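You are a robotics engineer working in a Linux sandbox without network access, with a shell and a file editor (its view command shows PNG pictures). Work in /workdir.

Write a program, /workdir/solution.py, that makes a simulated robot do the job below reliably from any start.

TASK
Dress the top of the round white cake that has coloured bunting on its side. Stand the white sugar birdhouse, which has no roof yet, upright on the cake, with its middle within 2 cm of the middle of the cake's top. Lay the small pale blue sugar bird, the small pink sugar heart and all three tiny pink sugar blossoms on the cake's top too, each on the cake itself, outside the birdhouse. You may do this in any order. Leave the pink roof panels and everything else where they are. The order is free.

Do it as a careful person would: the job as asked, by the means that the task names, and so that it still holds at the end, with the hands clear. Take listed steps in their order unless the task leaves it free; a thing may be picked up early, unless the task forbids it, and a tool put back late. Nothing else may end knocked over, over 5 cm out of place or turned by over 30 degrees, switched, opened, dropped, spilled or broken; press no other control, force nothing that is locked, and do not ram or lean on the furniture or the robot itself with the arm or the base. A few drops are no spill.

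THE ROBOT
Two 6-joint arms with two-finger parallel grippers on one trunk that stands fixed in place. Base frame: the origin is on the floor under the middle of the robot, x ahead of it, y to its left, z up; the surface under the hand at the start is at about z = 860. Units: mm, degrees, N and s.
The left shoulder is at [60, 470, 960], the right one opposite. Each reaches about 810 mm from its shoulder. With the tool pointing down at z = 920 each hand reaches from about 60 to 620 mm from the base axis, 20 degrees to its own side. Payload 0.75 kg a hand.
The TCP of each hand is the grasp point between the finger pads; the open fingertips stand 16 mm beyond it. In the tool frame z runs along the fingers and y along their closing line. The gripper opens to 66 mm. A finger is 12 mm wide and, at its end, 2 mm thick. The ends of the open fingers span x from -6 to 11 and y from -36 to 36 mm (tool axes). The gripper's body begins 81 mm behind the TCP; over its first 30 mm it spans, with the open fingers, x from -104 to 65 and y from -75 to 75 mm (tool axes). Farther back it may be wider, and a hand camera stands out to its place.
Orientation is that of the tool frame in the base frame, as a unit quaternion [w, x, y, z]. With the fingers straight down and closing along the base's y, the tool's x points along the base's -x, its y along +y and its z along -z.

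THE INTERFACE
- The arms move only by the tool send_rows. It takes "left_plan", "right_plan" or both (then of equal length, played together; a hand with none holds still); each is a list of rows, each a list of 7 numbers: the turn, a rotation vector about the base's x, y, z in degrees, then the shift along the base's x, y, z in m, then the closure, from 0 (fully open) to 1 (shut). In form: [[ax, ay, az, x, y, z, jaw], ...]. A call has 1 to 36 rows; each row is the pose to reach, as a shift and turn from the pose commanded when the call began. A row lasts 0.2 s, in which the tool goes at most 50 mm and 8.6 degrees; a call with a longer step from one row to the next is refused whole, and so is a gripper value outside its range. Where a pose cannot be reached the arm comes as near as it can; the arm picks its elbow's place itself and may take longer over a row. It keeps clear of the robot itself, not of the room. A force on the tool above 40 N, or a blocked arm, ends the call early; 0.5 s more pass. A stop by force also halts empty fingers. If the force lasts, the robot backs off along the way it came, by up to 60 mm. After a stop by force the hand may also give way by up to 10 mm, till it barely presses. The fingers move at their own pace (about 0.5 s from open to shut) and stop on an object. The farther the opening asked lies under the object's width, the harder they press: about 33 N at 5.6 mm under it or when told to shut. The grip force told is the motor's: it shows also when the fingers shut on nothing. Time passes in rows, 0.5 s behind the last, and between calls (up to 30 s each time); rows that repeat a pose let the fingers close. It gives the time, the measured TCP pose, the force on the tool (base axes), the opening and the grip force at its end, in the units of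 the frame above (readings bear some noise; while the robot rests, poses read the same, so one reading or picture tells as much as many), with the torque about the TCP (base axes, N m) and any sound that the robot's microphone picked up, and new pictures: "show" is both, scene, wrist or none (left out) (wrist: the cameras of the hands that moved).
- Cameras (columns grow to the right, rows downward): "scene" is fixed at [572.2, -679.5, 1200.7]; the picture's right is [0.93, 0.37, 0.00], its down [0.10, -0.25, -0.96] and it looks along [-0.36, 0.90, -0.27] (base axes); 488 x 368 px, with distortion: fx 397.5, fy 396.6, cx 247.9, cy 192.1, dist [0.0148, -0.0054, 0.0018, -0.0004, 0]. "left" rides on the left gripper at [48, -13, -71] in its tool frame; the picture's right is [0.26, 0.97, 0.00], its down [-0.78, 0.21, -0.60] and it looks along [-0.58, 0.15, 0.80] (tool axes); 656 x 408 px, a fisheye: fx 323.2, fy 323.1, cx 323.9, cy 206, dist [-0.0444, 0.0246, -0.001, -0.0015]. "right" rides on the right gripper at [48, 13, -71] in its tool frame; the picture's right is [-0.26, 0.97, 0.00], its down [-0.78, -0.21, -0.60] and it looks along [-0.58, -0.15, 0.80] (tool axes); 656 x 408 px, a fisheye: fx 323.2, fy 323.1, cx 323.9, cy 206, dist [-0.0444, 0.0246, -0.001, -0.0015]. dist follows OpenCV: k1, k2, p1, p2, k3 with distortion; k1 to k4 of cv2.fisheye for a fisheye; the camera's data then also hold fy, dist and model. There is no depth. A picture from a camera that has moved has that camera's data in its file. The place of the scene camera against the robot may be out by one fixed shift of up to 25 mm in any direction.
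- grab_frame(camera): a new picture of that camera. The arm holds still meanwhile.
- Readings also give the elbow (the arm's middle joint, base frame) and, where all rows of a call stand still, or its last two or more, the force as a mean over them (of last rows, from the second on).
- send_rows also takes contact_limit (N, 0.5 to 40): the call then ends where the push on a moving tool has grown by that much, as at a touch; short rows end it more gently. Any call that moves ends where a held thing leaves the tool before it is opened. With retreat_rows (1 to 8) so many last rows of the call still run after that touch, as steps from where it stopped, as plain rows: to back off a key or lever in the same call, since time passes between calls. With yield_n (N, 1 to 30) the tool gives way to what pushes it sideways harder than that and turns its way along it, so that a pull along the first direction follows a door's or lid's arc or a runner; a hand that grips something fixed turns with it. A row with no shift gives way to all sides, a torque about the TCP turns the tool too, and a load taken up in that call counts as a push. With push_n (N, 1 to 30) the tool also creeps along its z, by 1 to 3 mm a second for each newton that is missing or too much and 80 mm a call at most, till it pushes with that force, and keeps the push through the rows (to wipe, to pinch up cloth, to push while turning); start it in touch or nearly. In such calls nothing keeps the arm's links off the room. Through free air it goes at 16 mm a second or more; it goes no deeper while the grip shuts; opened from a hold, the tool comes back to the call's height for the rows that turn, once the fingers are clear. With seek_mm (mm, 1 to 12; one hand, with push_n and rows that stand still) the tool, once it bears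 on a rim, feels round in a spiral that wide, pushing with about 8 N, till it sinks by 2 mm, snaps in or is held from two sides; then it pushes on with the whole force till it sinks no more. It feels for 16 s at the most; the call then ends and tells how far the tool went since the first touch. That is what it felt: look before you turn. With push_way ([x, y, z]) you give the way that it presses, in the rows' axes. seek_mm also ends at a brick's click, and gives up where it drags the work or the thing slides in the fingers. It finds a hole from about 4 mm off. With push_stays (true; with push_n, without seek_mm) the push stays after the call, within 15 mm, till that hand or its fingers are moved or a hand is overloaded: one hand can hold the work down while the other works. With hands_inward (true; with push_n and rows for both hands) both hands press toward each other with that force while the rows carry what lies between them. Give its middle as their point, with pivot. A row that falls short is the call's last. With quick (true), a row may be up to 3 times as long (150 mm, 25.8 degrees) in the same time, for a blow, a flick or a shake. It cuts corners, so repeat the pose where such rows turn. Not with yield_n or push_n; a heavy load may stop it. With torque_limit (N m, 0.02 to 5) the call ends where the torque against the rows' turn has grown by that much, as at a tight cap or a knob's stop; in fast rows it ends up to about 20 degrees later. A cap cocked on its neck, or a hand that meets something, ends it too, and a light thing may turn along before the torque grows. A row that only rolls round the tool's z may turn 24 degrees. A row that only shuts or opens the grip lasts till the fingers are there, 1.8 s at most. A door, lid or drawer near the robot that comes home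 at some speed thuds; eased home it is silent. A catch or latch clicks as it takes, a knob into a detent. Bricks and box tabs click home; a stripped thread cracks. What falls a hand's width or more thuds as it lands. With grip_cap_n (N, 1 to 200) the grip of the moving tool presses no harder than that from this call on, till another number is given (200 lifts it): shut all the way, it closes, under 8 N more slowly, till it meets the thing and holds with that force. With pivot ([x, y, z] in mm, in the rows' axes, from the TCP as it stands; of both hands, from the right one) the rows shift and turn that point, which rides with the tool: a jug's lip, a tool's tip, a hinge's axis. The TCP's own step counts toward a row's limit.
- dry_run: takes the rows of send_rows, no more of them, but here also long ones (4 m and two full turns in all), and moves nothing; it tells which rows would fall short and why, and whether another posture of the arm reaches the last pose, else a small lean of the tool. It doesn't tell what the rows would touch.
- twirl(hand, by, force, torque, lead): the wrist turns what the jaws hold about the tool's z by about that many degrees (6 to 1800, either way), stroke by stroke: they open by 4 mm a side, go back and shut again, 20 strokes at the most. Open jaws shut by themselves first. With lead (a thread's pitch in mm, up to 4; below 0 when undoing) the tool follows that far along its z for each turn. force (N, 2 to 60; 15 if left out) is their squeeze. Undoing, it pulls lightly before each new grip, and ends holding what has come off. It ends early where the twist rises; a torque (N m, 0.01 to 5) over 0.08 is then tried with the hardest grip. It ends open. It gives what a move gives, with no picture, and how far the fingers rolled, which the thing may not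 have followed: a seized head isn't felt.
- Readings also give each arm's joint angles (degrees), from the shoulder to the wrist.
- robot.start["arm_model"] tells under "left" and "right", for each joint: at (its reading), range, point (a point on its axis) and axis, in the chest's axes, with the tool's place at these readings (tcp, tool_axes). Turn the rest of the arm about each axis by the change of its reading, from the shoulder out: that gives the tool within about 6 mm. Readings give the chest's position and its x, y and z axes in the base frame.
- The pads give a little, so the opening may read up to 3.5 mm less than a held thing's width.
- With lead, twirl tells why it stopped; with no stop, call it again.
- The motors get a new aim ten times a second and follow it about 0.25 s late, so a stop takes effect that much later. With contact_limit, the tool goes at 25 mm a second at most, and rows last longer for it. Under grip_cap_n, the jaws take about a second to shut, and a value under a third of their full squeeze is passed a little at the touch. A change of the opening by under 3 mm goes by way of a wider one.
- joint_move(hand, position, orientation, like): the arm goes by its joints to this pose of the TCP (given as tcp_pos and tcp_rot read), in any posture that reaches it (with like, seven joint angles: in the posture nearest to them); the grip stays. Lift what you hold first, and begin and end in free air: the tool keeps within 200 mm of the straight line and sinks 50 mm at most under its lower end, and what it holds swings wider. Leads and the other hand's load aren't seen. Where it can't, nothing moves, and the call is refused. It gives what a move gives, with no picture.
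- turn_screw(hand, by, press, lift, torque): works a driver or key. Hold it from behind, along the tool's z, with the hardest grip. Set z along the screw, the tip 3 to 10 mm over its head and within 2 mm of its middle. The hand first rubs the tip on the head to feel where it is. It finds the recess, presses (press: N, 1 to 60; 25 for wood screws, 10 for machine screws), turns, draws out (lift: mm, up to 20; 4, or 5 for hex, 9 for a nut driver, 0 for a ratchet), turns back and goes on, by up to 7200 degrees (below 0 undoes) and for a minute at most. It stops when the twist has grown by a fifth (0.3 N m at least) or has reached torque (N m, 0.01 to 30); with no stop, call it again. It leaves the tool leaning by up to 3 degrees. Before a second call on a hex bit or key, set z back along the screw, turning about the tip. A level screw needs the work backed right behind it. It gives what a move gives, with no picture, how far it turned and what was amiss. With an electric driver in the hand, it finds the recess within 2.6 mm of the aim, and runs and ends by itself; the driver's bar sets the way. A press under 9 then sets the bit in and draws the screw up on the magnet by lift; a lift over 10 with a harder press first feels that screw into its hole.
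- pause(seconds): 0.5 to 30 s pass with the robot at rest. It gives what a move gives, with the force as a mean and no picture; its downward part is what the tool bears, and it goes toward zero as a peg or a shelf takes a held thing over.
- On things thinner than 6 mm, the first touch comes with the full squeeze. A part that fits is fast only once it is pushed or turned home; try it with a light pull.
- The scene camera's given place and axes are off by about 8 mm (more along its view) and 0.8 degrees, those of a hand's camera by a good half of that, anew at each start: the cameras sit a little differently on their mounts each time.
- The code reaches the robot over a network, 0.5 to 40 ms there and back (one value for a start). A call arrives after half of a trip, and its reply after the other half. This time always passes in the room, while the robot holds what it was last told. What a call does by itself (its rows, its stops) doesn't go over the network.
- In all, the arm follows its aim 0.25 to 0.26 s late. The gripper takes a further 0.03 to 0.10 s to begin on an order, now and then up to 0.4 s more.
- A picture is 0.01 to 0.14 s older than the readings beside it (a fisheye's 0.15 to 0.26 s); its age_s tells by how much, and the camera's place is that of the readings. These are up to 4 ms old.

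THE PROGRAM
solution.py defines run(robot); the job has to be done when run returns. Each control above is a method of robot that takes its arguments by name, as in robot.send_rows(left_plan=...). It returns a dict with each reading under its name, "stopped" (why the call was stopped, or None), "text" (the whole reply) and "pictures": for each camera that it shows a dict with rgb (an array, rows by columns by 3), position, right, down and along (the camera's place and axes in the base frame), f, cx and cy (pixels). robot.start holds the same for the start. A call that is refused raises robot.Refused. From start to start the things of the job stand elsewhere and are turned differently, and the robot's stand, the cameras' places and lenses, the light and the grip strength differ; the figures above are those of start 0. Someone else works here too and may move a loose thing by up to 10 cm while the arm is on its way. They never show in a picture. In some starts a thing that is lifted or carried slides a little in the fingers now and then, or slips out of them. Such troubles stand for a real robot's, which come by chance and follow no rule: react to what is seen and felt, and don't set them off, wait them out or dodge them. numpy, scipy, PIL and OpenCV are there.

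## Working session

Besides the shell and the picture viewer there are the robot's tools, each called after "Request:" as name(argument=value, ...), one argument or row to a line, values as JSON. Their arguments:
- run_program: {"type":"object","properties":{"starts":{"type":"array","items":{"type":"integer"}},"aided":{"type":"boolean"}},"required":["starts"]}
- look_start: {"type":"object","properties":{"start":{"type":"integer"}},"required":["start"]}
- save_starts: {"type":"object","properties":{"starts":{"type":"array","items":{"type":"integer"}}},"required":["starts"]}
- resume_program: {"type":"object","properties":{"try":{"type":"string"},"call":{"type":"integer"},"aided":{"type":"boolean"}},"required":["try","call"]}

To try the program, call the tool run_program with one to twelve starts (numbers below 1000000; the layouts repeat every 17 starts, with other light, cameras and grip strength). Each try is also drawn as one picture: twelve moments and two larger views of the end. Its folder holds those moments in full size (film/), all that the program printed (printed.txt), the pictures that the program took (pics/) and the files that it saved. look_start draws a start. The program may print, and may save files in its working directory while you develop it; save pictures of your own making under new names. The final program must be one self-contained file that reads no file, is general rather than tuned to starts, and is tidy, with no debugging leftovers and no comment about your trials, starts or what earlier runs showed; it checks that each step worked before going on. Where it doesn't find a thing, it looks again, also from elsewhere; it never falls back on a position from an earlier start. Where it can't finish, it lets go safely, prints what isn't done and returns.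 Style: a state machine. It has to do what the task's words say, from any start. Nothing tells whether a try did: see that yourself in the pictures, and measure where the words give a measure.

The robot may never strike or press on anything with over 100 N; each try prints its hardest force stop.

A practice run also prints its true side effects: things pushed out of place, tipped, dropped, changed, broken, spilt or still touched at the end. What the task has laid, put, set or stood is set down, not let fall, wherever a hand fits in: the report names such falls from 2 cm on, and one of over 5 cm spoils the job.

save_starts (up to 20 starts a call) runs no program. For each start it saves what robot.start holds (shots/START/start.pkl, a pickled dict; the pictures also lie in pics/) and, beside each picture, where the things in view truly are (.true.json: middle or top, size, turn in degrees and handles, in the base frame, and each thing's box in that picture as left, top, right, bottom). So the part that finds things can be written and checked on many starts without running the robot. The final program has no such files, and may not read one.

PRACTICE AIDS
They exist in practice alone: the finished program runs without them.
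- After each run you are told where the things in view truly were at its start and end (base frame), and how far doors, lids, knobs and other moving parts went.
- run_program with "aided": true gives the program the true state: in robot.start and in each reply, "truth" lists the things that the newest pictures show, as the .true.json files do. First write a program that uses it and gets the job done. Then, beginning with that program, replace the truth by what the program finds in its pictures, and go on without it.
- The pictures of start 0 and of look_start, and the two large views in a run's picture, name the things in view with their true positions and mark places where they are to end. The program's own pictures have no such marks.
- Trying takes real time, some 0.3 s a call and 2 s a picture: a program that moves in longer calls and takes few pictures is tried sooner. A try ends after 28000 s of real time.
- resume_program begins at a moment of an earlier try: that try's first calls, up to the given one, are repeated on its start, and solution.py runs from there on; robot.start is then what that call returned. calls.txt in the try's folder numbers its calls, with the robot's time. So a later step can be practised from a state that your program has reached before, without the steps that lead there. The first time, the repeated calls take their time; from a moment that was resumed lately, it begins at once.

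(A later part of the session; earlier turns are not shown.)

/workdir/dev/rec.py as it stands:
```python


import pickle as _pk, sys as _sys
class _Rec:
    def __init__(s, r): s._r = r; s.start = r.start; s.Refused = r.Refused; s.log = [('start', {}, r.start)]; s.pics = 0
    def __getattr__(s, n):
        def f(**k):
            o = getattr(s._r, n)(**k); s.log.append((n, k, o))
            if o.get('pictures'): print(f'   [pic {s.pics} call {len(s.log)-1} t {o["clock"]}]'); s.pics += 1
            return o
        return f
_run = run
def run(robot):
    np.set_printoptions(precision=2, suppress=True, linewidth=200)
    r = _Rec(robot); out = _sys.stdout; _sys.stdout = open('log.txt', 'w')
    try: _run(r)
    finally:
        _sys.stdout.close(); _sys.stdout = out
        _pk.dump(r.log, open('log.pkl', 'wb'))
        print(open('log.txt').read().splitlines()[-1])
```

View /tmp/a.png

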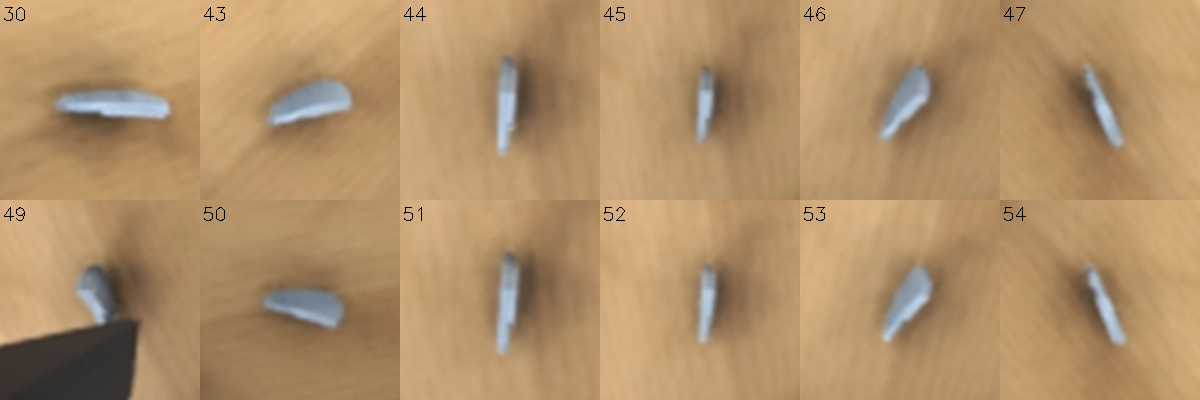

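```bash
cd /workdir && ls && cat build.sh && wc -l src/*.py dev/*.py && cat src/a_geometry.py src/b_camera.py
```

```text
build.sh
dev
pics
runs
shots
solution.py
src
start0
#!/bin/bash
cd /workdir
python - "$@" <<'PY'
import glob,sys
parts=[open(f).read().strip('\n') for f in sorted(glob.glob('src/*.py'))]
s='\n\n\n'.join(parts)+'\n'
if 'dev' in sys.argv: s+=open('dev/rec.py').read()
open('solution.py','w').write(s)
compile(s,'solution.py','exec')
print(len(s.splitlines()),'lines')
PY
  125 src/a_geometry.py
  311 src/b_camera.py
  274 src/c_things.py
  197 src/d_planner.py
  118 src/e_arm.py
  308 src/f_job.py
  100 dev/ba.py
   69 dev/fing.py
   36 dev/fitkin.py
   43 dev/geo.py
   25 dev/kin.py
   58 dev/lab.py
   33 dev/lab_head.py
   44 dev/load.py
   20 dev/rec.py
   29 dev/test_cal.py
    5 dev/trace.py
 1795 total
"""Dress the cake: lay five sugar decorations on it and stand the birdhouse in their middle.

The arms' readings are off by some degrees, so the program first calibrates itself: each hand
camera against its own fingers, and the joints against the grain of the table. Every thing is
found in the hand cameras' pictures, looked at again before it is taken, set down by touch and
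looked for on the cake afterwards. Lengths are in mm, angles in degrees, all in the base frame.
"""
import functools
import itertools
from dataclasses import dataclass

import cv2
import numpy as np
from scipy.ndimage import map_coordinates
from scipy.optimize import least_squares, minimize
from scipy.spatial.transform import Rotation

SIDE = {"left": 1, "right": -1}
UP = np.array([0.0, 0.0, 1.0])
TABLE = 860.0
MAT_THICKNESS = 3.0


# ------------------------------------------------------------------ geometry and kinematics

UPPER_ARM = np.array([60.0, 0.0, 300.0])
FOREARM = 300.0
HAND = 199.8
TIP_Z, TIP_NEAR, TIP_FAR = 16.0, 8.6, -1.2      # the fingertips' edge, in tool axes
FULL_OPENING = 66.0


def turn(vector):
    return Rotation.from_rotvec(vector, degrees=True).as_matrix()


def turn_vector(matrix):
    return Rotation.from_matrix(matrix).as_rotvec(degrees=True)


def about_y(angle):
    c, s = np.cos(np.radians(angle)), np.sin(np.radians(angle))
    return np.array([[c, 0, s], [0, 1, 0], [-s, 0, c]])


def about_z(angle):
    c, s = np.cos(np.radians(angle)), np.sin(np.radians(angle))
    return np.array([[c, -s, 0], [s, c, 0], [0, 0, 1]])


def heading(angle):
    return about_z(angle)[:2, 0]


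def bearing(vector):
    return np.degrees(np.arctan2(vector[1], vector[0]))


def wrap(angle, period=360.0):
    return (angle + period / 2) % period - period / 2


def norm(vectors):
    return np.linalg.norm(vectors, axis=-1)


def tool_axes(yaw, lean):
    """Fingers down, then leant to point towards the bearing yaw; they close across it."""
    return about_z(yaw) @ about_y(180 - lean)


def shoulder(hand):
    return np.array([60.0, 470.0 * SIDE[hand], 960.0])


def forward(hand, q):
    """The TCP and the tool's axes at six joint angles."""
    axes = about_z(q[0]) @ about_y(q[1])
    point = shoulder(hand) + axes @ UPPER_ARM
    axes = axes @ about_y(q[2])
    point = point + axes[:, 2] * FOREARM
    axes = axes @ about_z(q[3]) @ about_y(q[4]) @ about_z(q[5])
    return point + axes[:, 2] * HAND, axes


def inverse(hand, tcp, axes):
    """The joint angles for a pose; the arm comes out stretched where that is too far."""
    wrist = tcp - axes[:, 2] * HAND - shoulder(hand)
    upper, span = norm(UPPER_ARM), norm(wrist)
    crook = np.degrees(np.arctan2(UPPER_ARM[0], UPPER_ARM[2]))
    bend, rise = np.degrees(np.arccos(np.clip(
        [(span ** 2 - upper ** 2 - FOREARM ** 2) / (2 * upper * FOREARM),
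         (span ** 2 + upper ** 2 - FOREARM ** 2) / (2 * upper * span)], -1, 1)))
    swing = bearing(wrist)
    lift = np.degrees(np.arctan2(norm(wrist[:2]), wrist[2])) - rise - crook
    m = (about_z(swing) @ about_y(lift + bend + crook)).T @ axes
    wrist_angles = np.degrees([np.arctan2(m[1, 2], m[0, 2]), np.arccos(np.clip(m[2, 2], -1, 1)),
                               np.arctan2(m[2, 1], -m[2, 0])])
    return np.array([swing, lift, bend + crook, *wrist_angles])


def comfortable(q):
    """Whether joint angles keep well away from the stretched arm and from every limit."""
    return 40 < q[2] < 160 and abs(q[3]) < 70 and 20 < q[4] < 118 and abs(q[5]) < 155


def read_joints(hand, reply):
    w, x, y, z = reply[hand + "_tcp_rot"]
    return inverse(hand, np.array(reply[hand + "_tcp_pos"]),
                   Rotation.from_quat([x, y, z, w]).as_matrix())


# A stance is the pinch point's x, y and z with the tool's yaw and lean (see tool_axes).
PINCH = np.array([5.0, 0.0, TIP_Z])


def stance_pose(stance):
    axes = tool_axes(stance[3], stance[4])
    return stance[:3] - axes @ PINCH, axes


def stance_joints(hand, stance):
    return inverse(hand, *stance_pose(np.asarray(stance, float)))


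# ------------------------------------------------------------------ pictures and calibration

GRID_ORIGIN = np.array([150.0, -640.0])         # the part of the table that is mapped
GRID_SIZE = np.array([700.0, 1280.0])


def table_grid(step, z=TABLE, origin=GRID_ORIGIN, size=GRID_SIZE):
    x, y = np.meshgrid(*(np.arange(o, o + s, step) for o, s in zip(origin, size)), indexing="ij")
    return np.stack([x, y, np.full_like(x, z)], -1).astype(np.float32)


def blur(image, sigma):
    return cv2.GaussianBlur(image, (0, 0), sigma)


def disc(radius):
    return cv2.getStructuringElement(cv2.MORPH_ELLIPSE, (2 * radius + 1, 2 * radius + 1))


def finger_sections(opening, side):
    """Corners of a finger's cross-sections from its tip to the rail, in tool axes."""
    middle = (TIP_NEAR + TIP_FAR) / 2
    # height over the tip; then y and half the width, of the inner and of the outer face
    shape = ((0, 0, 5, 2.2, 5), (44, 4.3, 21, 21.3, 14), (54, 5.3, 25, 29, 22),
             (66, 6.5, 25, 31, 22), (72, 7, 18, 33, 18), (97, 7, 20, 33, 20))
    return np.array([[[middle + x * half, side * (opening / 2 + y), TIP_Z - row[0]]
                      for y, half in (row[1:3], row[3:]) for x in (-1, 1)] for row in shape])


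def finger_edges(opening):
    """Points on the fingers' outline as the hand camera sees it, and the outline's direction."""
    points, directions = [], []
    for side in (-1, 1):
        def at(x, y, height):
            return np.array([x, side * (opening / 2 + y), TIP_Z - height])
        for a, b, shares in ((at(TIP_NEAR, 2.16, 0), at(14.2, 14.3, 28), np.linspace(0.12, 1, 14)),
                             (at(TIP_FAR, 0, 0), at(TIP_NEAR, 0, 0), np.linspace(0.2, 0.8, 6)),
                             (at(-14.2, 3.5, 36), at(TIP_FAR, 0, 0), np.linspace(0, 0.9, 14))):
            points.append(a + np.outer(shares, b - a))
            directions.append(np.tile(side * (b - a) / norm(b - a), (len(shares), 1)))
    return np.vstack(points), np.vstack(directions)


def stretch(angle, lens):
    """The fisheye's distortion at an angle from its axis."""
    t = angle * angle
    return 1 + t * (lens[0] + t * (lens[1] + t * (lens[2] + t * lens[3])))


@functools.cache
def pixel_rays(shape, focal, centre, lens):
    """The direction of every pixel, in the camera's axes."""
    flat = (np.moveaxis(np.indices(shape)[::-1], 0, -1) - centre) / focal
    radius = angle = norm(flat)[..., None] + 1e-9
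    for _ in range(6):
        angle = radius / stretch(angle, lens)
    return np.concatenate([np.sin(angle) * flat / radius, np.cos(angle)], -1).astype(np.float32)


class View:
    """A hand camera's picture. The calibration keeps its pose (place, axes) up to date."""

    def __init__(self, hand, reply):
        picture = reply["pictures"][hand]
        self.hand, self.rgb = hand, picture["rgb"]
        self.focal = np.array([picture["f"], picture["fy"]], np.float32)
        self.centre = np.array([picture["cx"], picture["cy"]], np.float32)
        self.lens = tuple(map(float, picture["dist"]))
        self.rays = pixel_rays(self.rgb.shape[:2], tuple(self.focal), tuple(self.centre), self.lens)
        self.opening = reply[hand + "_width"]
        self.joints = read_joints(hand, reply)
        self.place = np.array(picture["position"], float)
        self.axes = Rotation.from_matrix(
            np.array([picture[name] for name in ("right", "down", "along")]).T).as_matrix()
        tcp, axes = forward(hand, self.joints)
        self.given_mount = axes.T @ (self.place - tcp), axes.T @ self.axes
        self.slack = np.zeros(6)        # the turn and shift that the arm's model leaves over
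        self.free = None                # the pixels that the fingers don't hide
        smooth = blur(self.rgb.astype(np.float32), 0.7)
        brightest = smooth.max(-1)
        self.pale = smooth.min(-1) / (brightest + 8) * np.clip(brightest / 50 - 0.6, 0, 1)

    def pixels_of_local(self, points):
        radius = np.hypot(points[..., 0], points[..., 1]) + 1e-9
        angle = np.minimum(np.arctan2(radius, points[..., 2]), 1.6)
        scale = angle * stretch(angle, self.lens) / radius
        return points[..., :2] * scale[..., None] * self.focal + self.centre

    def local(self, points):
        return (points - self.place.astype(points.dtype)) @ self.axes.astype(points.dtype)

    def pixels(self, points):
        return self.pixels_of_local(self.local(np.asarray(points)))

    def sample(self, image, points):
        """An image's values at a two-dimensional array of points; 0 outside the picture."""
        where = self.pixels(points).astype(np.float32)
        return cv2.remap(image, where[..., 0], where[..., 1], cv2.INTER_LINEAR)

    def footprint(self, points):
        """About how many mm of a level surface one pixel covers at points."""
        away = points - self.place.astype(points.dtype)
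        return (away * away).sum(-1) / np.abs(away[..., 2]) / self.focal[0]

    def mask_fingers(self, mount):
        lit = cv2.dilate(self.rgb.max(-1), disc(2)) > 12
        hidden = (~lit).astype(np.uint8)
        for side in (-1, 1):
            sections = (finger_sections(self.opening, side) - mount[0]) @ mount[1]
            for pair in zip(sections, sections[1:]):
                hull = cv2.convexHull(self.pixels_of_local(np.vstack(pair)).astype(np.int32))
                cv2.fillConvexPoly(hidden, hull, 1)
        self.free = 1 - cv2.dilate(hidden, disc(3)).astype(np.float32)

    def surfaces(self):
        """Masks of the bare wood and of the green cutting mat."""
        r, g, b = cv2.split(blur(self.rgb.astype(np.float32), 1))
        wood = ((r > 70) & (r > g) & (g > 1.08 * b) & (r > 1.2 * b)).astype(np.uint8)
        mat = ((g > 1.15 * r) & (g > 45)).astype(np.uint8)
        return (cv2.morphologyEx(wood, cv2.MORPH_OPEN, disc(3)),
                cv2.morphologyEx(mat, cv2.MORPH_CLOSE, disc(2)))


def fit_mount(views):
    """The camera's place and axes on the tool, from the fingers' outline in its pictures."""
    place = np.mean([view.given_mount[0] for view in views], 0)
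    axes = Rotation.from_matrix([view.given_mount[1] for view in views]).mean().as_matrix()
    view = views[0]
    bright = np.median([v.rgb.max(-1) for v in views], 0)
    points, directions = finger_edges(np.mean([v.opening for v in views]))

    def project(change, tool_points):
        return view.pixels_of_local((tool_points - place - change[3:]) @ turn(change[:3]) @ axes)

    change = np.zeros(6)
    for reach in (45, 25, 12, 6, 3, 3):
        pixels = project(change, points)
        along = project(change, points + 0.1 * directions) - pixels
        outward = along[:, ::-1] * [1, -1] / norm(along)[:, None]
        steps = np.arange(-reach - 3, reach + 3.1, 0.25)
        probes = pixels[:, None] + steps[:, None] * outward[:, None]
        values = map_coordinates(bright, [probes[..., 1], probes[..., 0]], order=1, mode="nearest")
        windows = np.lib.stride_tricks.sliding_window_view(values, 25, axis=1)
        dark, light = windows[..., 0], windows[..., -1]
        contrast = (light - dark) / (light + dark + 20) * (dark < 110)
        best = contrast.argmax(1)
        edge = windows[np.arange(len(best)), best]
        lit_share = np.clip((edge - edge[:, :1]) / (edge[:, -1:] - edge[:, :1] + 1e-6), 0, 1)
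        found = pixels + (steps[best] + 6.125 - 0.25 * lit_share.sum(1))[:, None] * outward
        weight = (contrast.max(1) > 0.2) / max(0.5, reach / 10)
        change = least_squares(
            lambda c: np.r_[((project(c, points) - found) * outward).sum(1) * weight,
                            c[:3] / 0.4, c[3:] / 8], change, loss="soft_l1").x
    return place + change[3:], turn(change[:3]) @ axes


class Grain:
    """The fine pattern of wood and mat that a view shows, laid flat on the table's plane."""

    def __init__(self, view, step):
        self.view, self.step, self.place, self.axes = view, step, view.place, view.axes
        grid = table_grid(step)
        wood, mat = view.surfaces()
        usable = cv2.erode((wood | mat) * view.free, disc(2))
        shade = np.log(view.rgb.sum(-1, dtype=np.float32) + 20)
        both = view.sample(cv2.merge([shade, usable, mat.astype(np.float32)]), grid)
        self.seen = ((both[..., 1] > 0.99) & (view.footprint(grid) < 2.6)).astype(np.float32)
        self.on_mat = both[..., 2] > 0.5
        fine, wide = (blur(both[..., 0] * self.seen, mm / step) / (blur(self.seen, mm / step) + 1e-6)
                      for mm in (1.0, 5.0))
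        self.pattern = (fine - wide) * self.seen

    def rays(self, cells):
        points = np.c_[GRID_ORIGIN + cells * self.step, np.full(len(cells), TABLE)]
        return (points - self.place) @ self.axes

    def match(self, other, reach):
        """Patches that both show, as a Tie, or None."""
        half, reach = int(24 / self.step), int(reach / self.step)
        shared = cv2.blur(self.seen * other.seen, (2 * half + 1, 2 * half + 1))
        edge, found = half + reach, []
        for i, j in itertools.product(*(range(edge, n - edge, half + 2) for n in shared.shape)):
            if shared[i, j] < 0.85:
                continue
            score = cv2.matchTemplate(
                other.pattern[i - edge:i + edge + 1, j - edge:j + edge + 1],
                self.pattern[i - half:i + half + 1, j - half:j + half + 1], cv2.TM_CCOEFF_NORMED)
            _, best, _, (col, row) = cv2.minMaxLoc(score)
            if best < 0.6 or min(row, col) < 1 or max(row, col) >= 2 * reach:
                continue
            s = score[row - 1:row + 2, col - 1:col + 2].astype(float)
            cross = (s[2, 0] + s[0, 2] - s[2, 2] - s[0, 0]) / 4
            curve = np.array([[2 * best - s[0, 1] - s[2, 1], cross],
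                              [cross, 2 * best - s[1, 0] - s[1, 2]]])
            sharpness, ways = np.linalg.eigh(curve)
            if sharpness[0] < 1e-4:
                continue
            rest = np.linalg.solve(curve, [(s[2, 1] - s[0, 1]) / 2, (s[1, 2] - s[1, 0]) / 2])
            if abs(rest).max() < 1.5:
                weight = ways * np.sqrt(np.minimum(sharpness / (1.02 - best), 1)) @ ways.T
                found.append(((i, j), rest + (i + row - reach, j + col - reach), weight,
                              TABLE + MAT_THICKNESS * self.on_mat[i, j]))
        if len(found) < 4:
            return None
        here, there, weights, heights = map(np.array, zip(*found))
        return Tie((self.view, other.view), (self.rays(here), other.rays(there)), weights, heights)


@dataclass
class Tie:
    """Rays of two views that meet the table in the same points."""
    views: tuple
    rays: tuple
    weights: np.ndarray
    heights: np.ndarray


class Calibration:
    """Each arm's joint offsets and camera mount, adjusted so that all pictures agree."""

    OFFSET_SPREAD = np.array([1.5, 1.0, 1.0, 3.0, 3.0, 3.0])
    TCP_SPREAD = 4.0
    SLACK_SPREAD = np.array([0.1, 0.1, 0.1, 0.5, 0.5, 0.7])

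    def __init__(self, views):
        self.views, self.ties = list(views), []
        self.offsets = {hand: np.zeros(6) for hand in SIDE}
        self.mounts = {hand: fit_mount([v for v in views if v.hand == hand]) for hand in SIDE}
        for view in views:
            view.mask_fingers(self.mounts[view.hand])
            self.locate(view)
        for step, reach, tolerance in ((2.0, 36, 3.0), (2.0, 36, 1.5), (1.25, 6, 0.5)):
            grains = [Grain(view, step) for view in views]
            self.ties = list(filter(None, (one.match(other, reach)
                                           for one, other in itertools.combinations(grains, 2))))
            self.adjust(tolerance)

    def view(self, hand, reply):
        view = View(hand, reply)
        view.mask_fingers(self.mounts[hand])
        self.locate(view)
        return view

    def agreement(self, hand):
        """How many patches of a hand's pictures meet their counterparts within a millimetre."""
        total = 0
        for tie in self.ties:
            if all(view.hand == hand for view in tie.views):
                (a, _), (b, _) = (self.landing(view, rays, tie.heights)
                                  for view, rays in zip(tie.views, tie.rays))
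                total += (norm(a - b) < 1).sum()
        return total

    def camera(self, hand, joints):
        tcp, axes = forward(hand, joints)
        return tcp + axes @ self.mounts[hand][0], axes @ self.mounts[hand][1]

    def locate(self, view):
        place, axes = self.camera(view.hand, view.joints + self.offsets[view.hand])
        view.place, view.axes = place + view.slack[3:], turn(view.slack[:3]) @ axes

    def joint_effects(self, view):
        """The camera's turn and shift for a degree of each joint."""
        joints = view.joints + self.offsets[view.hand]
        place, axes = self.camera(view.hand, joints)
        moved = [self.camera(view.hand, joints + 0.01 * unit) for unit in np.eye(6)]
        return np.array([np.r_[turn_vector(a @ axes.T), p - place] for p, a in moved]).T / 0.01

    @staticmethod
    def landing(view, rays, heights):
        """Where rays meet the table, and how that changes with the camera's turn and shift."""
        rays = rays @ view.axes.T
        rays = rays * ((heights - view.place[2]) / rays[:, 2])[:, None]
        slide = np.zeros((len(rays), 2, 3))
        slide[:, :, :2] = np.eye(2)
        slide[:, :, 2] = -rays[:, :2] / rays[:, 2:]
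        swing = np.radians(np.cross(rays[:, None], slide))
        return (view.place + rays)[:, :2], np.concatenate([swing, slide], -1)

    def adjust(self, tolerance):
        """Robust Gauss-Newton on the joint offsets and on each view's slack."""
        arm_at = {hand: 6 * i + np.arange(6) for i, hand in enumerate(SIDE)}
        view_at = {view: 12 + 6 * i + np.arange(6) for i, view in enumerate(self.views)}
        prior = np.diag(np.r_[np.tile(self.OFFSET_SPREAD, 2),
                              np.tile(self.SLACK_SPREAD, len(self.views))] ** -2.0)
        for hand in SIDE:
            joints = np.mean([view.joints for view in self.views if view.hand == hand], 0)
            shifts = np.array([forward(hand, joints + unit)[0] - forward(hand, joints)[0]
                               for unit in np.eye(6)]) / self.TCP_SPREAD
            prior[np.ix_(arm_at[hand], arm_at[hand])] += shifts @ shifts.T
        for _ in range(12):
            state = np.concatenate([self.offsets[h] for h in SIDE] + [v.slack for v in self.views])
            effects = {view: np.c_[self.joint_effects(view), np.eye(6)] for view in self.views}
            normal, slope = prior.copy(), prior @ state
            for tie in self.ties:
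                (a, da), (b, db) = (self.landing(view, rays, tie.heights)
                                    for view, rays in zip(tie.views, tie.rays))
                miss = (tie.weights @ (a - b)[..., None])[..., 0]
                trust = 1.5 / tolerance / np.sqrt(1 + (2 * norm(miss) / tolerance) ** 2)
                rows = np.concatenate([da @ effects[tie.views[0]], -db @ effects[tie.views[1]]], -1)
                rows = (tie.weights @ rows * trust[:, None, None]).reshape(-1, 24)
                at = np.concatenate([np.r_[arm_at[v.hand], view_at[v]] for v in tie.views])
                np.add.at(normal, np.ix_(at, at), rows.T @ rows)
                np.add.at(slope, at, rows.T @ (miss * trust[:, None]).ravel())
            state = state - np.linalg.solve(normal, slope)
            self.offsets = {hand: state[arm_at[hand]] for hand in SIDE}
            for view in self.views:
                view.slack = state[view_at[view]]
                self.locate(view)
```

```bash
cd /workdir && cat src/c_things.py
```

```text
# ------------------------------------------------------------------ finding the things

WORK_ORIGIN = np.array([195.0, -480.0])         # where on the table the things are looked for
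WORK_SIZE = np.array([465.0, 960.0])
CAKE_RADIUS, CAKE_HEIGHT = 76.0, 100.0
CAKE_TOP = TABLE + CAKE_HEIGHT
CAKE_SHAPE = np.array([[*(radius * heading(angle)), z] for angle in range(0, 360, 8)
                       for radius, z in ((77, 2), (76, 93), (73.5, 98), (68, CAKE_HEIGHT))])
HOUSE_SIZE = np.array([67.0, 45.0, 91.0])       # from eave to eave, from gable to gable, height
HOUSE_SHAPE = np.array([[x, y, z] for y in (-22.5, 22.5)
                        for x, z in ((-24, 0), (24, 0), (33.5, 60), (0, 91), (-33.5, 60))])
PIECE_HEIGHT = 3.0


@dataclass
class Kind:
    count: int
    tint: tuple         # log(red / green) and log(blue / green), against white
    tolerance: float
    areas: tuple


KINDS = {"bird": Kind(1, (-0.10, 0.09), 0.07, (310, 620)),
         "heart": Kind(1, (0.50, 0.33), 0.16, (105, 205)),
         "blossom": Kind(3, (0.25, 0.13), 0.13, (50, 130))}


class Solid:
    """A white convex thing of known shape, placed by the middle of its foot."""

    def __init__(self, shape, place, yaw=0.0):
        self.shape, self.place, self.yaw = shape, np.array(place, float), yaw
        self.sighted, self.support = 0, 0.0     # outline points in sight; the share borne out
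        self.view = None                        # the last view that bore it out

    def corners(self):
        return self.shape @ about_z(self.yaw).T + self.place

    def outline(self, view):
        """Points along the outline that a view has of it, and the outward direction at each."""
        rays = self.corners() - view.place
        ahead = rays.mean(0) / norm(rays.mean(0))
        across = np.linalg.svd(ahead[None])[2][1:]
        flat = rays @ across.T / np.maximum(rays @ ahead, 1)[:, None]
        loop = rays[cv2.convexHull(flat.astype(np.float32), returnPoints=False)[:, 0]]
        ends = np.roll(loop, -1, 0)
        normals = np.cross(loop, ends)
        normals *= (-np.sign(normals @ ahead) / norm(normals))[:, None]
        marks = np.r_[0, np.cumsum(norm(ends - loop))]
        way = np.interp(np.arange(1, marks[-1], 3), marks, np.arange(len(marks)))
        edge, share = way.astype(int), way[:, None] % 1
        return view.place + loop[edge] + share * (ends - loop)[edge], normals[edge]

    def cover(self, view, margin):
        """A mask of the pixels that it takes up in a view, with a margin in mm."""
        points, outward = self.outline(view)
        outward, first = np.unique(outward, axis=0, return_index=True)
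        limits = margin / norm(points[first] - view.place)
        inside = np.ones(view.free.shape, bool)
        for normal, limit in zip((outward @ view.axes).astype(np.float32), limits):
            inside &= view.rays @ normal < limit
        return inside.astype(np.float32)

    def edges(self, view, usable, reach):
        """For each outline point in sight: how far outside it white ends, and how clearly."""
        points, outward = self.outline(view)
        steps = np.linspace(-reach - 2, reach + 2, int(4 * reach) + 9)
        probes = points[:, None] + steps[:, None] * outward[:, None]
        seen = (view.sample(usable, probes).min(1) > 0.99) & (norm(points - view.place) < 520)
        pale = view.sample(view.pale, probes)
        drops = sum(pale[:, i:i - 8 or None] * np.sign(4 - i) for i in range(9)) / 4
        return points[seen], outward[seen], steps[4:-4][drops.argmax(1)][seen], drops.max(1)[seen]

    def fitted(self, views, others):
        """A copy, shifted and turned onto its outline in the views."""
        fit = Solid(self.shape, self.place, self.yaw)
        usable = [unhidden(view, others) for view in views]
        for reach in (14, 8, 4, 3):
            points, outward, misses, drops = map(np.concatenate, zip(
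                *(fit.edges(view, mask, reach) for view, mask in zip(views, usable))))
            rows = np.c_[outward[:, :2], np.radians(np.cross(points - fit.place, outward)[:, 2])]
            change = np.zeros(3)
            for _ in range(4):
                left = misses - rows @ change
                weighted = rows.T * np.clip(drops / 0.15, 0, 1) ** 2 / (1 + (3 * left / reach) ** 2)
                change = np.linalg.solve(weighted @ rows + 0.5 * np.eye(3), weighted @ misses)
            fit.place, fit.yaw = fit.place + np.r_[change[:2], 0], fit.yaw + change[2]
        good = (drops > 0.07) & (abs(misses - rows @ change) < 1.8)
        fit.sighted, fit.support, fit.view = len(good), good.sum() / (len(good) + 12), views[-1]
        return fit

    def missing_from(self, view, others):
        """Whether a view shows the table where this should be."""
        inside = self.cover(view, -2) * unhidden(view, others) > 0.5
        return inside.sum() > 400 and np.median(view.pale[inside]) < 0.64


def unhidden(view, solids):
    """The pixels of a view that show neither the fingers nor any of the solids."""
    return np.min([view.free] + [1 - solid.cover(view, 2) for solid in solids if solid], 0)


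def find_solids(shape, views, others, yaws):
    """Fits of a shape to the white spots on the table that are about its size, the best first."""
    step, (width, _, height) = 4.0, np.ptp(shape, axis=0)
    white, seen = 0, 0
    for view in views:
        usable = unhidden(view, others)
        both = cv2.merge([np.clip((view.pale - 0.6) / 0.15, 0, 1) * usable, usable])
        for z in TABLE + height * np.array([0.15, 0.45, 0.75]):
            layer = view.sample(both, table_grid(step, z, WORK_ORIGIN, WORK_SIZE))
            white, seen = white + layer[..., 0], seen + layer[..., 1]
    filled = (white / (seen + 0.5)) ** 2
    response = blur(filled, width / 6 / step) - blur(filled, width / 1.5 / step)
    fits = []
    for _ in range(4):
        row, col = map(int, np.unravel_index(response.argmax(), response.shape))
        cv2.circle(response, (col, row), int(width / 2 / step), -1, -1)
        place = np.r_[WORK_ORIGIN + step * np.array([row, col]), TABLE]
        fits += [Solid(shape, place, yaw).fitted(views, others) for yaw in yaws]
    return sorted(fits, key=lambda fit: -fit.support)


def has_bunting(cake, views):
    angles, heights = np.meshgrid(np.radians(np.arange(0, 360, 2)), np.arange(50, 85, 2))
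    radial = np.stack([np.cos(angles), np.sin(angles), 0 * angles], -1)
    band = cake.place + 0.98 * CAKE_RADIUS * radial + heights[..., None] * UP
    shares = [0.0]
    for view in views:
        rays = view.place - band
        facing = ((rays * radial).sum(-1) > 0.4 * norm(rays)) & (view.sample(view.free, band) > 0.99)
        if facing.sum() > 200:
            shares.append(np.mean(view.sample(view.pale, band)[facing] < 0.6))
    return 0.05 < max(shares) < 0.7


@dataclass(eq=False)
class Piece:
    """A small decoration: the middle of its underside, and its outline seen from above."""
    kind: str
    place: np.ndarray
    hull: np.ndarray
    view: View

    @property
    def coarseness(self):
        return self.view.footprint(self.place)


def find_pieces(view, usable, white, level, origin, size):
    """The decorations that a view shows whole in a rectangle of the table or of the cake's top."""
    step = 0.7
    grid = table_grid(step, level + PIECE_HEIGHT, origin, size)
    seen = (view.sample(usable, grid) > 0.99) & (view.footprint(grid) < 2.4)
    seen[[0, -1]] = seen[:, [0, -1]] = False
    if seen.mean() < 0.005:
        return []
    rgb = view.sample(blur(view.rgb.astype(np.float32), 0.6), grid) + 10
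    red, blue = rgb[..., 0] / rgb[..., 1], rgb[..., 2] / rgb[..., 1]
    if level == TABLE:      # wood lacks blue and the mat lacks red; the decorations have both
        wood, mat = view.surfaces()
        ground = view.sample(wood | mat, grid) > 0
        strength = blue * np.clip((red - 0.3) / 0.45, 0, 1) * np.clip(rgb[..., 1] / 60, 0, 1)
        usual = np.median(np.r_[strength[seen & ground & (red > 1.1)], 0.7])
        strength = np.where(seen, np.clip(strength, usual - 0.05, 2), usual)
        strength = strength - cv2.medianBlur((strength * 127).astype(np.uint8), 71) / 127
        threshold = 0.1
    else:
        strength = np.hypot(red - np.median(red[seen]), blue - np.median(blue[seen])) * seen
        threshold = 0.045
        ground = strength < threshold
    count, labels, boxes, _ = cv2.connectedComponentsWithStats((strength > threshold).astype(np.uint8))
    pieces = []
    for label in range(1, count):
        col, row, width, height, cells = boxes[label]
        if not 40 < cells * step ** 2 < 1200:
            continue
        box = np.s_[max(row - 9, 0):row + height + 9, max(col - 9, 0):col + width + 9]
        blob = labels[box] == label
        peak = np.percentile(strength[box][blob], 80)
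        blob &= strength[box] > 0.5 * peak
        near, far = (cv2.dilate(blob.astype(np.uint8), disc(radius)) > 0 for radius in (2, 9))
        around = far & seen[box] & (labels[box] != label)
        if not seen[box][near].all() or ground[box][around].sum() < 0.6 * around.sum():
            continue
        core = blob & (strength[box] > 0.85 * peak)
        tint = np.log([np.median(red[box][core]), np.median(blue[box][core])]) - white
        points = grid[box][blob][:, :2].copy()
        hull = cv2.convexHull(points)[:, 0].astype(float)
        for name, kind in KINDS.items():
            if (norm(tint - kind.tint) < kind.tolerance
                    and kind.areas[0] < len(points) * step ** 2 < kind.areas[1]):
                pieces.append(Piece(name, np.r_[points.mean(0), level], hull, view))
    return pieces


class Scene:
    """Where the cake, the birdhouse and the decorations are, as the newest pictures tell."""

    def __init__(self, cake, views):
        self.cake, self.pieces = cake, []
        self.load = None            # the thing in the hand
        self.view = views[-1]
        self.white = {hand: self.white_of([v for v in views if v.hand == hand]) for hand in SIDE}
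        self.house = self.find_house(views, 0.5)
        for view in views:
            self.notice_house(view)
            self.notice_pieces(view)

    def white_of(self, views):
        """The tint that a camera gives to the cake's white top."""
        top = table_grid(4, CAKE_TOP, self.cake.place[:2] - 45, (90, 90))
        rgb = np.vstack([v.sample(v.rgb, top)[v.sample(v.free, top) > 0.99] for v in views]) + 10.0
        return np.median(np.log(rgb[:, ::2] / rgb[:, 1:2]), 0) if len(rgb) else np.zeros(2)

    def find_house(self, views, support):
        fits = find_solids(HOUSE_SHAPE, views, [self.cake], (0, 45, 90, 135))
        return next((fit for fit in fits if fit.support > support and fit.sighted > 75), None)

    def lift(self, thing):
        self.load = thing
        self.pieces = [piece for piece in self.pieces if piece is not thing]

    def lose(self):
        if self.load is self.house:
            self.house = None
        self.load = None

    def notice(self, view):
        self.view = view
        self.notice_cake(view)
        if self.load is None or self.load is not self.house:
            self.notice_house(view)
        self.notice_pieces(view)

    def notice_cake(self, view):
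        fit = self.cake.fitted([view], [self.house])
        if fit.support < 0.45 and self.cake.missing_from(view, [self.house]):
            fit = find_solids(CAKE_SHAPE, [view], [self.house], (0,))[0]
        if fit.support > 0.5 and fit.sighted > 70:
            self.cake = fit

    def notice_house(self, view):
        if self.house and self.house.place[2] > TABLE + 50:
            return
        if self.house:
            fit = self.house.fitted([view], [self.cake])
            if fit.support > 0.6 and fit.sighted > 45:
                self.house = fit
            elif self.house.missing_from(view, [self.cake]):
                self.house = None
        self.house = self.house or self.find_house([view], 0.72)

    def notice_pieces(self, view):
        rim = self.cake.place + CAKE_HEIGHT * UP + [[*(70 * heading(a)), 0] for a in range(0, 360, 6)]
        top = cv2.fillPoly(np.zeros_like(view.free), [np.round(view.pixels(rim)).astype(np.int32)], 1)
        house_in_front = self.house and self.house.place[2] > TABLE + 50
        for level, usable, origin, size in (
                (TABLE, unhidden(view, [self.cake, self.house]), WORK_ORIGIN, WORK_SIZE),
                (CAKE_TOP, top * unhidden(view, [house_in_front and self.house]),
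                 self.cake.place[:2] - 80, (160, 160))):
            found = find_pieces(view, usable, self.white[view.hand], level, origin, size)
            for piece in [piece for piece in self.pieces if piece.place[2] == level]:
                twins = [new for new in found
                         if new.kind == piece.kind and norm(new.place - piece.place) < 12]
                spot = np.c_[piece.hull * 1.6 - piece.place[:2] * 0.6,
                             np.full(len(piece.hull), level + PIECE_HEIGHT)]
                in_sight = view.sample(usable, spot[None]).min() > 0.99
                if twins and twins[0].coarseness > max(1.2, piece.coarseness):
                    found.remove(twins[0])
                elif twins or (in_sight and view.footprint(piece.place) < 1.8):
                    self.pieces.remove(piece)
            self.pieces += found
```

```bash
cd /workdir && cat src/d_planner.py src/e_arm.py
```

```text
# ------------------------------------------------------------------ planning

LEANS = (0, 8, 15, 21, 26, 31, 38)
HOUSE_GRIPS = ((68.0, 62.0, 0), (73.0, 56.0, 2))        # height, opening, cost
FINGER_ROOM = 7.0           # between each open finger and a decoration
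RING = (46.0, 51.0)         # the decorations' distances from the middle of the cake
HEADROOM = 17.0             # under the fingertips while they travel


def box_points(low, high):
    points = np.array(list(itertools.product(
        *(np.linspace(a, b, int((b - a) / 11) + 2) for a, b in zip(low, high)))))
    return points[((points == low) | (points == high)).any(1)]


GRIPPER_BODY = np.vstack([box_points((-32, -75, -111), (32, 75, -81)),          # rail
                          box_points((-104, -22, -150), (-55, 22, -100)),       # bracket
                          box_points((42, -25, -90), (67, 25, -66))])           # hand camera


def gripper_points(opening):
    """Points all over the gripper, in tool axes from the pinch point."""
    shares, points = np.linspace(0, 1, 4, endpoint=False)[:, None, None], [GRIPPER_BODY]
    for side in (-1, 1):
        sections = finger_sections(opening, side)[:, [0, 1, 3, 2]]
        rings = np.concatenate([sections + s * (np.roll(sections, 1, 1) - sections) for s in shares], 1)
        points += [np.vstack(a + shares * (b - a)) for a, b in zip(rings, rings[1:])]
    return np.vstack(points) - PINCH


def distance_to_footprint(points, place, yaw):
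    """From points to the rectangle that a birdhouse covers, seen from above; below 0 inside."""
    beyond = abs((points[..., :2] - place[:2]) @ about_z(yaw)[:2, :2]) - HOUSE_SIZE[:2] / 2
    return norm(np.maximum(beyond, 0)) + np.minimum(beyond.max(-1), 0)


def strain(hand, stance):
    """How awkward a stance is for the arm; infinite where it can't take it with ease."""
    q = stance_joints(hand, stance)
    return max(0, 58 - q[2]) / 12 + (q[5] / 130) ** 2 if comfortable(q) else np.inf


def stance_at(hand, point, yaw, lean):
    """A stance, its yaw counted so that turning to it never winds up the wrist."""
    swing = bearing(point - shoulder(hand))
    return np.r_[point, swing + wrap(yaw - swing), lean]


def raised(hand, stance, z):
    """A stance at another height, drawn towards the shoulder as far as the arm's reach demands."""
    stance = np.r_[stance[:2], z, stance[3:]]
    while stance_joints(hand, stance)[2] < 40:
        stance[:2] -= 3 * heading(bearing(stance[:2] - shoulder(hand)[:2]))
    return stance


@dataclass
class Grasp:
    hand: str
    stance: np.ndarray
    height: float           # of the pinch point over the thing's underside
    width: float
    opening: float
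    outline: np.ndarray     # of the thing seen from above, around the pinch point at yaw 0
    cost: float


class Planner:
    """Finds stances for taking and laying things that the arms reach without touching anything."""

    def __init__(self, scene):
        self.scene = scene

    def clearance(self, stance, points, ignore=None):
        """The least gap from the gripper's points to the things; high parts need a wider one."""
        scene, spare = self.scene, -0.05 * points[:, 2]
        points = stance[:3] + points @ tool_axes(*stance[3:]).T
        gaps = [np.full(len(points), 60.0)]

        def gap(level_gap, top):
            return np.hypot(np.maximum(level_gap, 0), np.maximum(points[:, 2] - top, 0)) - spare

        if stance[2] < CAKE_TOP - 5:
            gaps.append(gap(norm(points[:, :2] - scene.cake.place[:2]) - CAKE_RADIUS, CAKE_TOP))
        if scene.house and scene.house is not ignore:
            house = scene.house
            gaps.append(gap(distance_to_footprint(points, house.place, house.yaw),
                            house.place[2] + HOUSE_SIZE[2]))
        for piece in scene.pieces:
            if piece is not ignore and norm(piece.place - stance[:3]) < 70:
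                reach = norm(piece.hull - piece.place[:2]).max()
                gaps.append(gap(norm(points[:, :2] - piece.place[:2]) - reach, piece.place[2] + 5))
        return np.min(gaps)

    def awkwardness(self, hand, stance, points, ignore):
        cost = strain(hand, stance)
        gap = self.clearance(stance, points, ignore) if np.isfinite(cost) else 0
        return cost + (max(0, 14 - gap) / 4) ** 2 if gap > 2 else np.inf

    def grasps(self, thing, hands=SIDE, leans=LEANS):
        """The best grasp of a thing for each hand and lean that have one, the best first."""
        best = {}
        for yaw, point, width, opening, outline, misfit in self.grips(thing):
            points = gripper_points(opening)
            for hand, lean in itertools.product(hands, leans):
                stance = stance_at(hand, point, yaw, lean)
                cost = misfit + (lean / 20) ** 2 + self.awkwardness(hand, stance, points, thing)
                if cost < (best[hand, lean].cost if (hand, lean) in best else np.inf):
                    best[hand, lean] = Grasp(hand, stance, point[2] - thing.place[2], width,
                                             opening, outline, cost)
        return sorted(best.values(), key=lambda grasp: grasp.cost)

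    @staticmethod
    def grips(thing):
        """Ways to close on a thing: across the gables, or best across a decoration's least width."""
        if isinstance(thing, Solid):
            for yaw, (height, opening, cost) in itertools.product((0, 180), HOUSE_GRIPS):
                yield (thing.yaw + yaw, thing.place + height * UP, HOUSE_SIZE[1], opening,
                       HOUSE_SHAPE[:, :2], cost)
            return
        yaws = np.arange(0, 360, 10)
        outlines = [(thing.hull - thing.place[:2]) @ about_z(yaw)[:2, :2] for yaw in yaws]
        least = min(np.ptp(outline[:, 1]) for outline in outlines)
        for yaw, outline in zip(yaws, outlines):
            width, middle = np.ptp(outline[:, 1]), (outline[:, 1].min() + outline[:, 1].max()) / 2
            yield (yaw, thing.place + np.r_[middle * heading(yaw + 90), 0], width,
                   width + 2 * FINGER_ROOM, outline - [0, middle], max(0, width - least - 1))

    def house_pose(self):
        """Where the birdhouse stands on the cake, or is meant to."""
        house, middle = self.scene.house, self.scene.cake.place + CAKE_HEIGHT * UP
        if house and house is not self.scene.load and house.place[2] == CAKE_TOP:
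            return house.place, house.yaw
        hand = "left" if house and house.place[1] > middle[1] else "right"
        return middle, bearing(middle - shoulder(hand))

    def room_for_house(self, place, yaw):
        return min([distance_to_footprint(piece.hull, place, yaw).min()
                    for piece in self.scene.pieces if piece.place[2] == CAKE_TOP], default=30)

    def well_laid(self, piece):
        """Whether a decoration lies on the cake's top, clear of its rim and of the birdhouse."""
        out = norm(piece.hull - self.scene.cake.place[:2]).max()
        return (piece.place[2] == CAKE_TOP and out < 68
                and norm(piece.place[:2] - self.scene.cake.place[:2]) < 57
                and distance_to_footprint(piece.hull, *self.house_pose()).min() > 1)

    def placing(self, thing, grasp):
        """The stance at which to let go of a thing on the cake, or None."""
        hand, lean = grasp.hand, grasp.stance[4]
        house_place, house_yaw = self.house_pose()
        middle = self.scene.cake.place + CAKE_HEIGHT * UP
        options = []
        if isinstance(thing, Solid):
            for yaw in range(0, 360, 5):
                room = self.room_for_house(middle, yaw)
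                stance = stance_at(hand, middle + grasp.height * UP, yaw, lean)
                if room > 0.5:
                    options.append(((max(0, 9 - room) / 3) ** 2, stance))
        else:
            others = [piece for piece in self.scene.pieces
                      if piece is not thing and piece.place[2] == CAKE_TOP]
            for radius, angle, yaw in itertools.product(RING, range(0, 360, 12), range(0, 360, 20)):
                point = middle + np.r_[radius * heading(angle), 0]
                hull = point[:2] + grasp.outline @ about_z(yaw)[:2, :2].T
                room = min([distance_to_footprint(hull, house_place, house_yaw).min(),
                            76 - norm(hull - middle[:2]).max()]
                           + [norm(hull[:, None] - other.hull).min() - 4 for other in others])
                if room > 5:
                    options.append(((max(0, 15 - room) / 3) ** 2, stance_at(hand, point, yaw, lean)))
        points, best, least = gripper_points(grasp.opening - 4), None, np.inf
        for cost, stance in sorted(options, key=lambda option: option[0]):
            if cost >= least:
                break
            cost += strain(hand, stance + [0, 0, HEADROOM + 8, 0, 0])
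            cost += abs(stance[3] - grasp.stance[3]) / 300
            if cost < least:
                cost += self.awkwardness(hand, stance, points, thing)
            if cost < least:
                best, least = stance, cost
        return best

    def plan(self, thing, hands=SIDE):
        """The best grasp from which a thing can also be laid on the cake, or None."""
        return next((grasp for grasp in self.grasps(thing, hands)
                     if self.placing(thing, grasp) is not None), None)

    def route(self, hand, start, goal, opening, hang=0.0):
        """Stances that lead up, over everything and down; a load may hang below the fingertips."""
        points = gripper_points(opening)
        for level in (CAKE_TOP + HEADROOM + hang, CAKE_TOP + HOUSE_SIZE[2] + HEADROOM):
            a, b = (raised(hand, stance, max(stance[2], level)) for stance in (start, goal))
            if all(self.clearance(a + share * (b - a), points, self.scene.load) > 6
                   for share in np.linspace(0, 1, 40)):
                break
        return [a, b] if goal[2] >= level else [a, b, goal]

# ------------------------------------------------------------------ moving an arm

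class Interrupted(Exception):
    """A step didn't go as planned; the job lets go, looks again and plans anew."""


class Arm:
    """Moves one hand's pinch point through stances, making up for its soft joints."""

    FRICTION = np.array([0.2, 0.95, 0.38, 0.12, 0.18, 0.18])    # how far each joint trails
    SAG = np.array([0.0, 1.15, 0.3, 0.0, 0.1, 0.0])

    def __init__(self, robot, hand):
        self.robot, self.hand, self.reply = robot, hand, robot.start
        self.offsets = np.zeros(6)
        self.aimed_opening = FULL_OPENING
        self.stance = self.aim = None       # where the hand is wanted; the joints last commanded
        self.lead, self.trim = np.zeros(6), np.zeros(6)

    @property
    def opening(self):
        return self.reply[self.hand + "_width"]

    @property
    def upward_force(self):
        return self.reply[self.hand + "_wrist_force"][2]

    def pinch(self):
        """Where the pinch point truly is, and the tool's axes."""
        tcp, axes = forward(self.hand, read_joints(self.hand, self.reply) + self.offsets)
        return tcp + axes @ PINCH, axes

    def joints_at(self, stance):
        return stance_joints(self.hand, stance) - self.offsets

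    def aim_for(self, joints):
        return joints + self.lead - self.SAG + self.trim

    def jump(self, stance):
        """Go through free air to a stance, which also tells anew what the robot aims at."""
        self.stance = np.array(stance, float)
        self.lead, self.trim = np.zeros(6), np.zeros(6)
        self.aim = self.joints_at(self.stance) - self.SAG
        tcp, axes = forward(self.hand, self.aim)
        x, y, z, w = Rotation.from_matrix(axes).as_quat().tolist()
        self.reply = self.robot.joint_move(hand=self.hand, position=tcp.tolist(),
                                           orientation=[w, x, y, z])

    def send(self, aims, show=False, **options):
        for first in range(0, len(aims), 36):
            part = aims[first:first + 36]
            tcp, axes = forward(self.hand, self.aim)
            closure = float(np.clip(1 - self.aimed_opening / FULL_OPENING, 0, 1))
            rows = [[*turn_vector(a @ axes.T).tolist(), *((p - tcp) / 1000).tolist(), closure]
                    for p, a in (forward(self.hand, aim) for aim in part)]
            shown = "wrist" if show and first + 36 >= len(aims) else "none"
            self.reply = self.robot.send_rows(**{self.hand + "_plan": rows}, show=shown, **options)
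            self.aim = part[-1]
            if self.reply["stopped"] or "out of reach" in self.reply["text"]:
                self.take_measured_stance()
                raise Interrupted(self.reply["stopped"] or "a pose was out of reach")

    def take_measured_stance(self):
        point, axes = self.pinch()
        yaw = self.stance[3] + wrap(bearing(axes[:, 1]) - 90 - self.stance[3])
        self.stance = np.r_[point, yaw, self.stance[4]]
        self.aim = read_joints(self.hand, self.reply)
        self.lead, self.trim = np.zeros(6), self.aim - self.joints_at(self.stance) + self.SAG

    def go(self, *stances, speed=24.0, show=False):
        """Pass through stances, at speed mm a row at most, gently at the start and end of each leg."""
        aims, before = [], self.joints_at(self.stance)
        for goal in stances:
            leg = np.array(goal, float) - self.stance
            rows = max(1, int(np.ceil(1.3 * max(norm(leg[:3]) / speed, norm(leg[3:]) / 5.5))))
            for share in np.linspace(0, 1, rows + 1)[1:]:
                share = 0.5 * share + 0.5 * share * share * (3 - 2 * share)
                joints = self.joints_at(self.stance + share * leg)
                self.lead = np.clip(self.lead + 3 * (joints - before), -self.FRICTION, self.FRICTION)
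                aims.append(self.aim_for(joints))
                before = joints
            self.stance = self.stance + leg
        self.send(aims + aims[-1:] * (2 if show else 0), show)

    def shifted(self, z):
        return np.r_[self.stance[:2], z, self.stance[3:]]

    def correct(self):
        """Learn from how far the joints have stayed off the wanted stance."""
        miss = self.joints_at(self.stance) - read_joints(self.hand, self.reply)
        self.trim = np.clip(self.trim + 0.6 * miss, -2.5, 2.5)

    def lower(self, goal, heights):
        """Sink towards a stance, correcting the aim at each of some heights over it."""
        for height in heights:
            self.go(goal + [0, 0, height, 0, 0], speed=8)
            self.correct()
            print("   lower", height, self.pinch()[0] - self.stance[:3], self.upward_force)

    def touch(self, lowest, step):
        """Sink in small steps until two of them bring the hand no lower, then ease the push."""
        heights = [self.pinch()[0][2]]
        while heights[-1] > lowest and self.stance[2] > lowest - 8:
            self.go(self.shifted(self.stance[2] - step))
            heights.append(self.pinch()[0][2])
            print("   touch", self.stance[2].round(1), self.pinch()[0] - self.stance[:3], self.upward_force)
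            if len(heights) > 2 and heights[-3] - heights[-1] < 0.4 * step:
                self.stance[2] += 1.7 * step
                self.send([self.aim_for(self.joints_at(self.stance))])
                return
        raise Interrupted("no surface was felt")

    def grip(self, opening, force=None):
        self.aimed_opening = opening
        options = {} if force is None else {"grip_cap_n": force}
        self.send([self.aim] * (3 if force is None else 7), **options)
```

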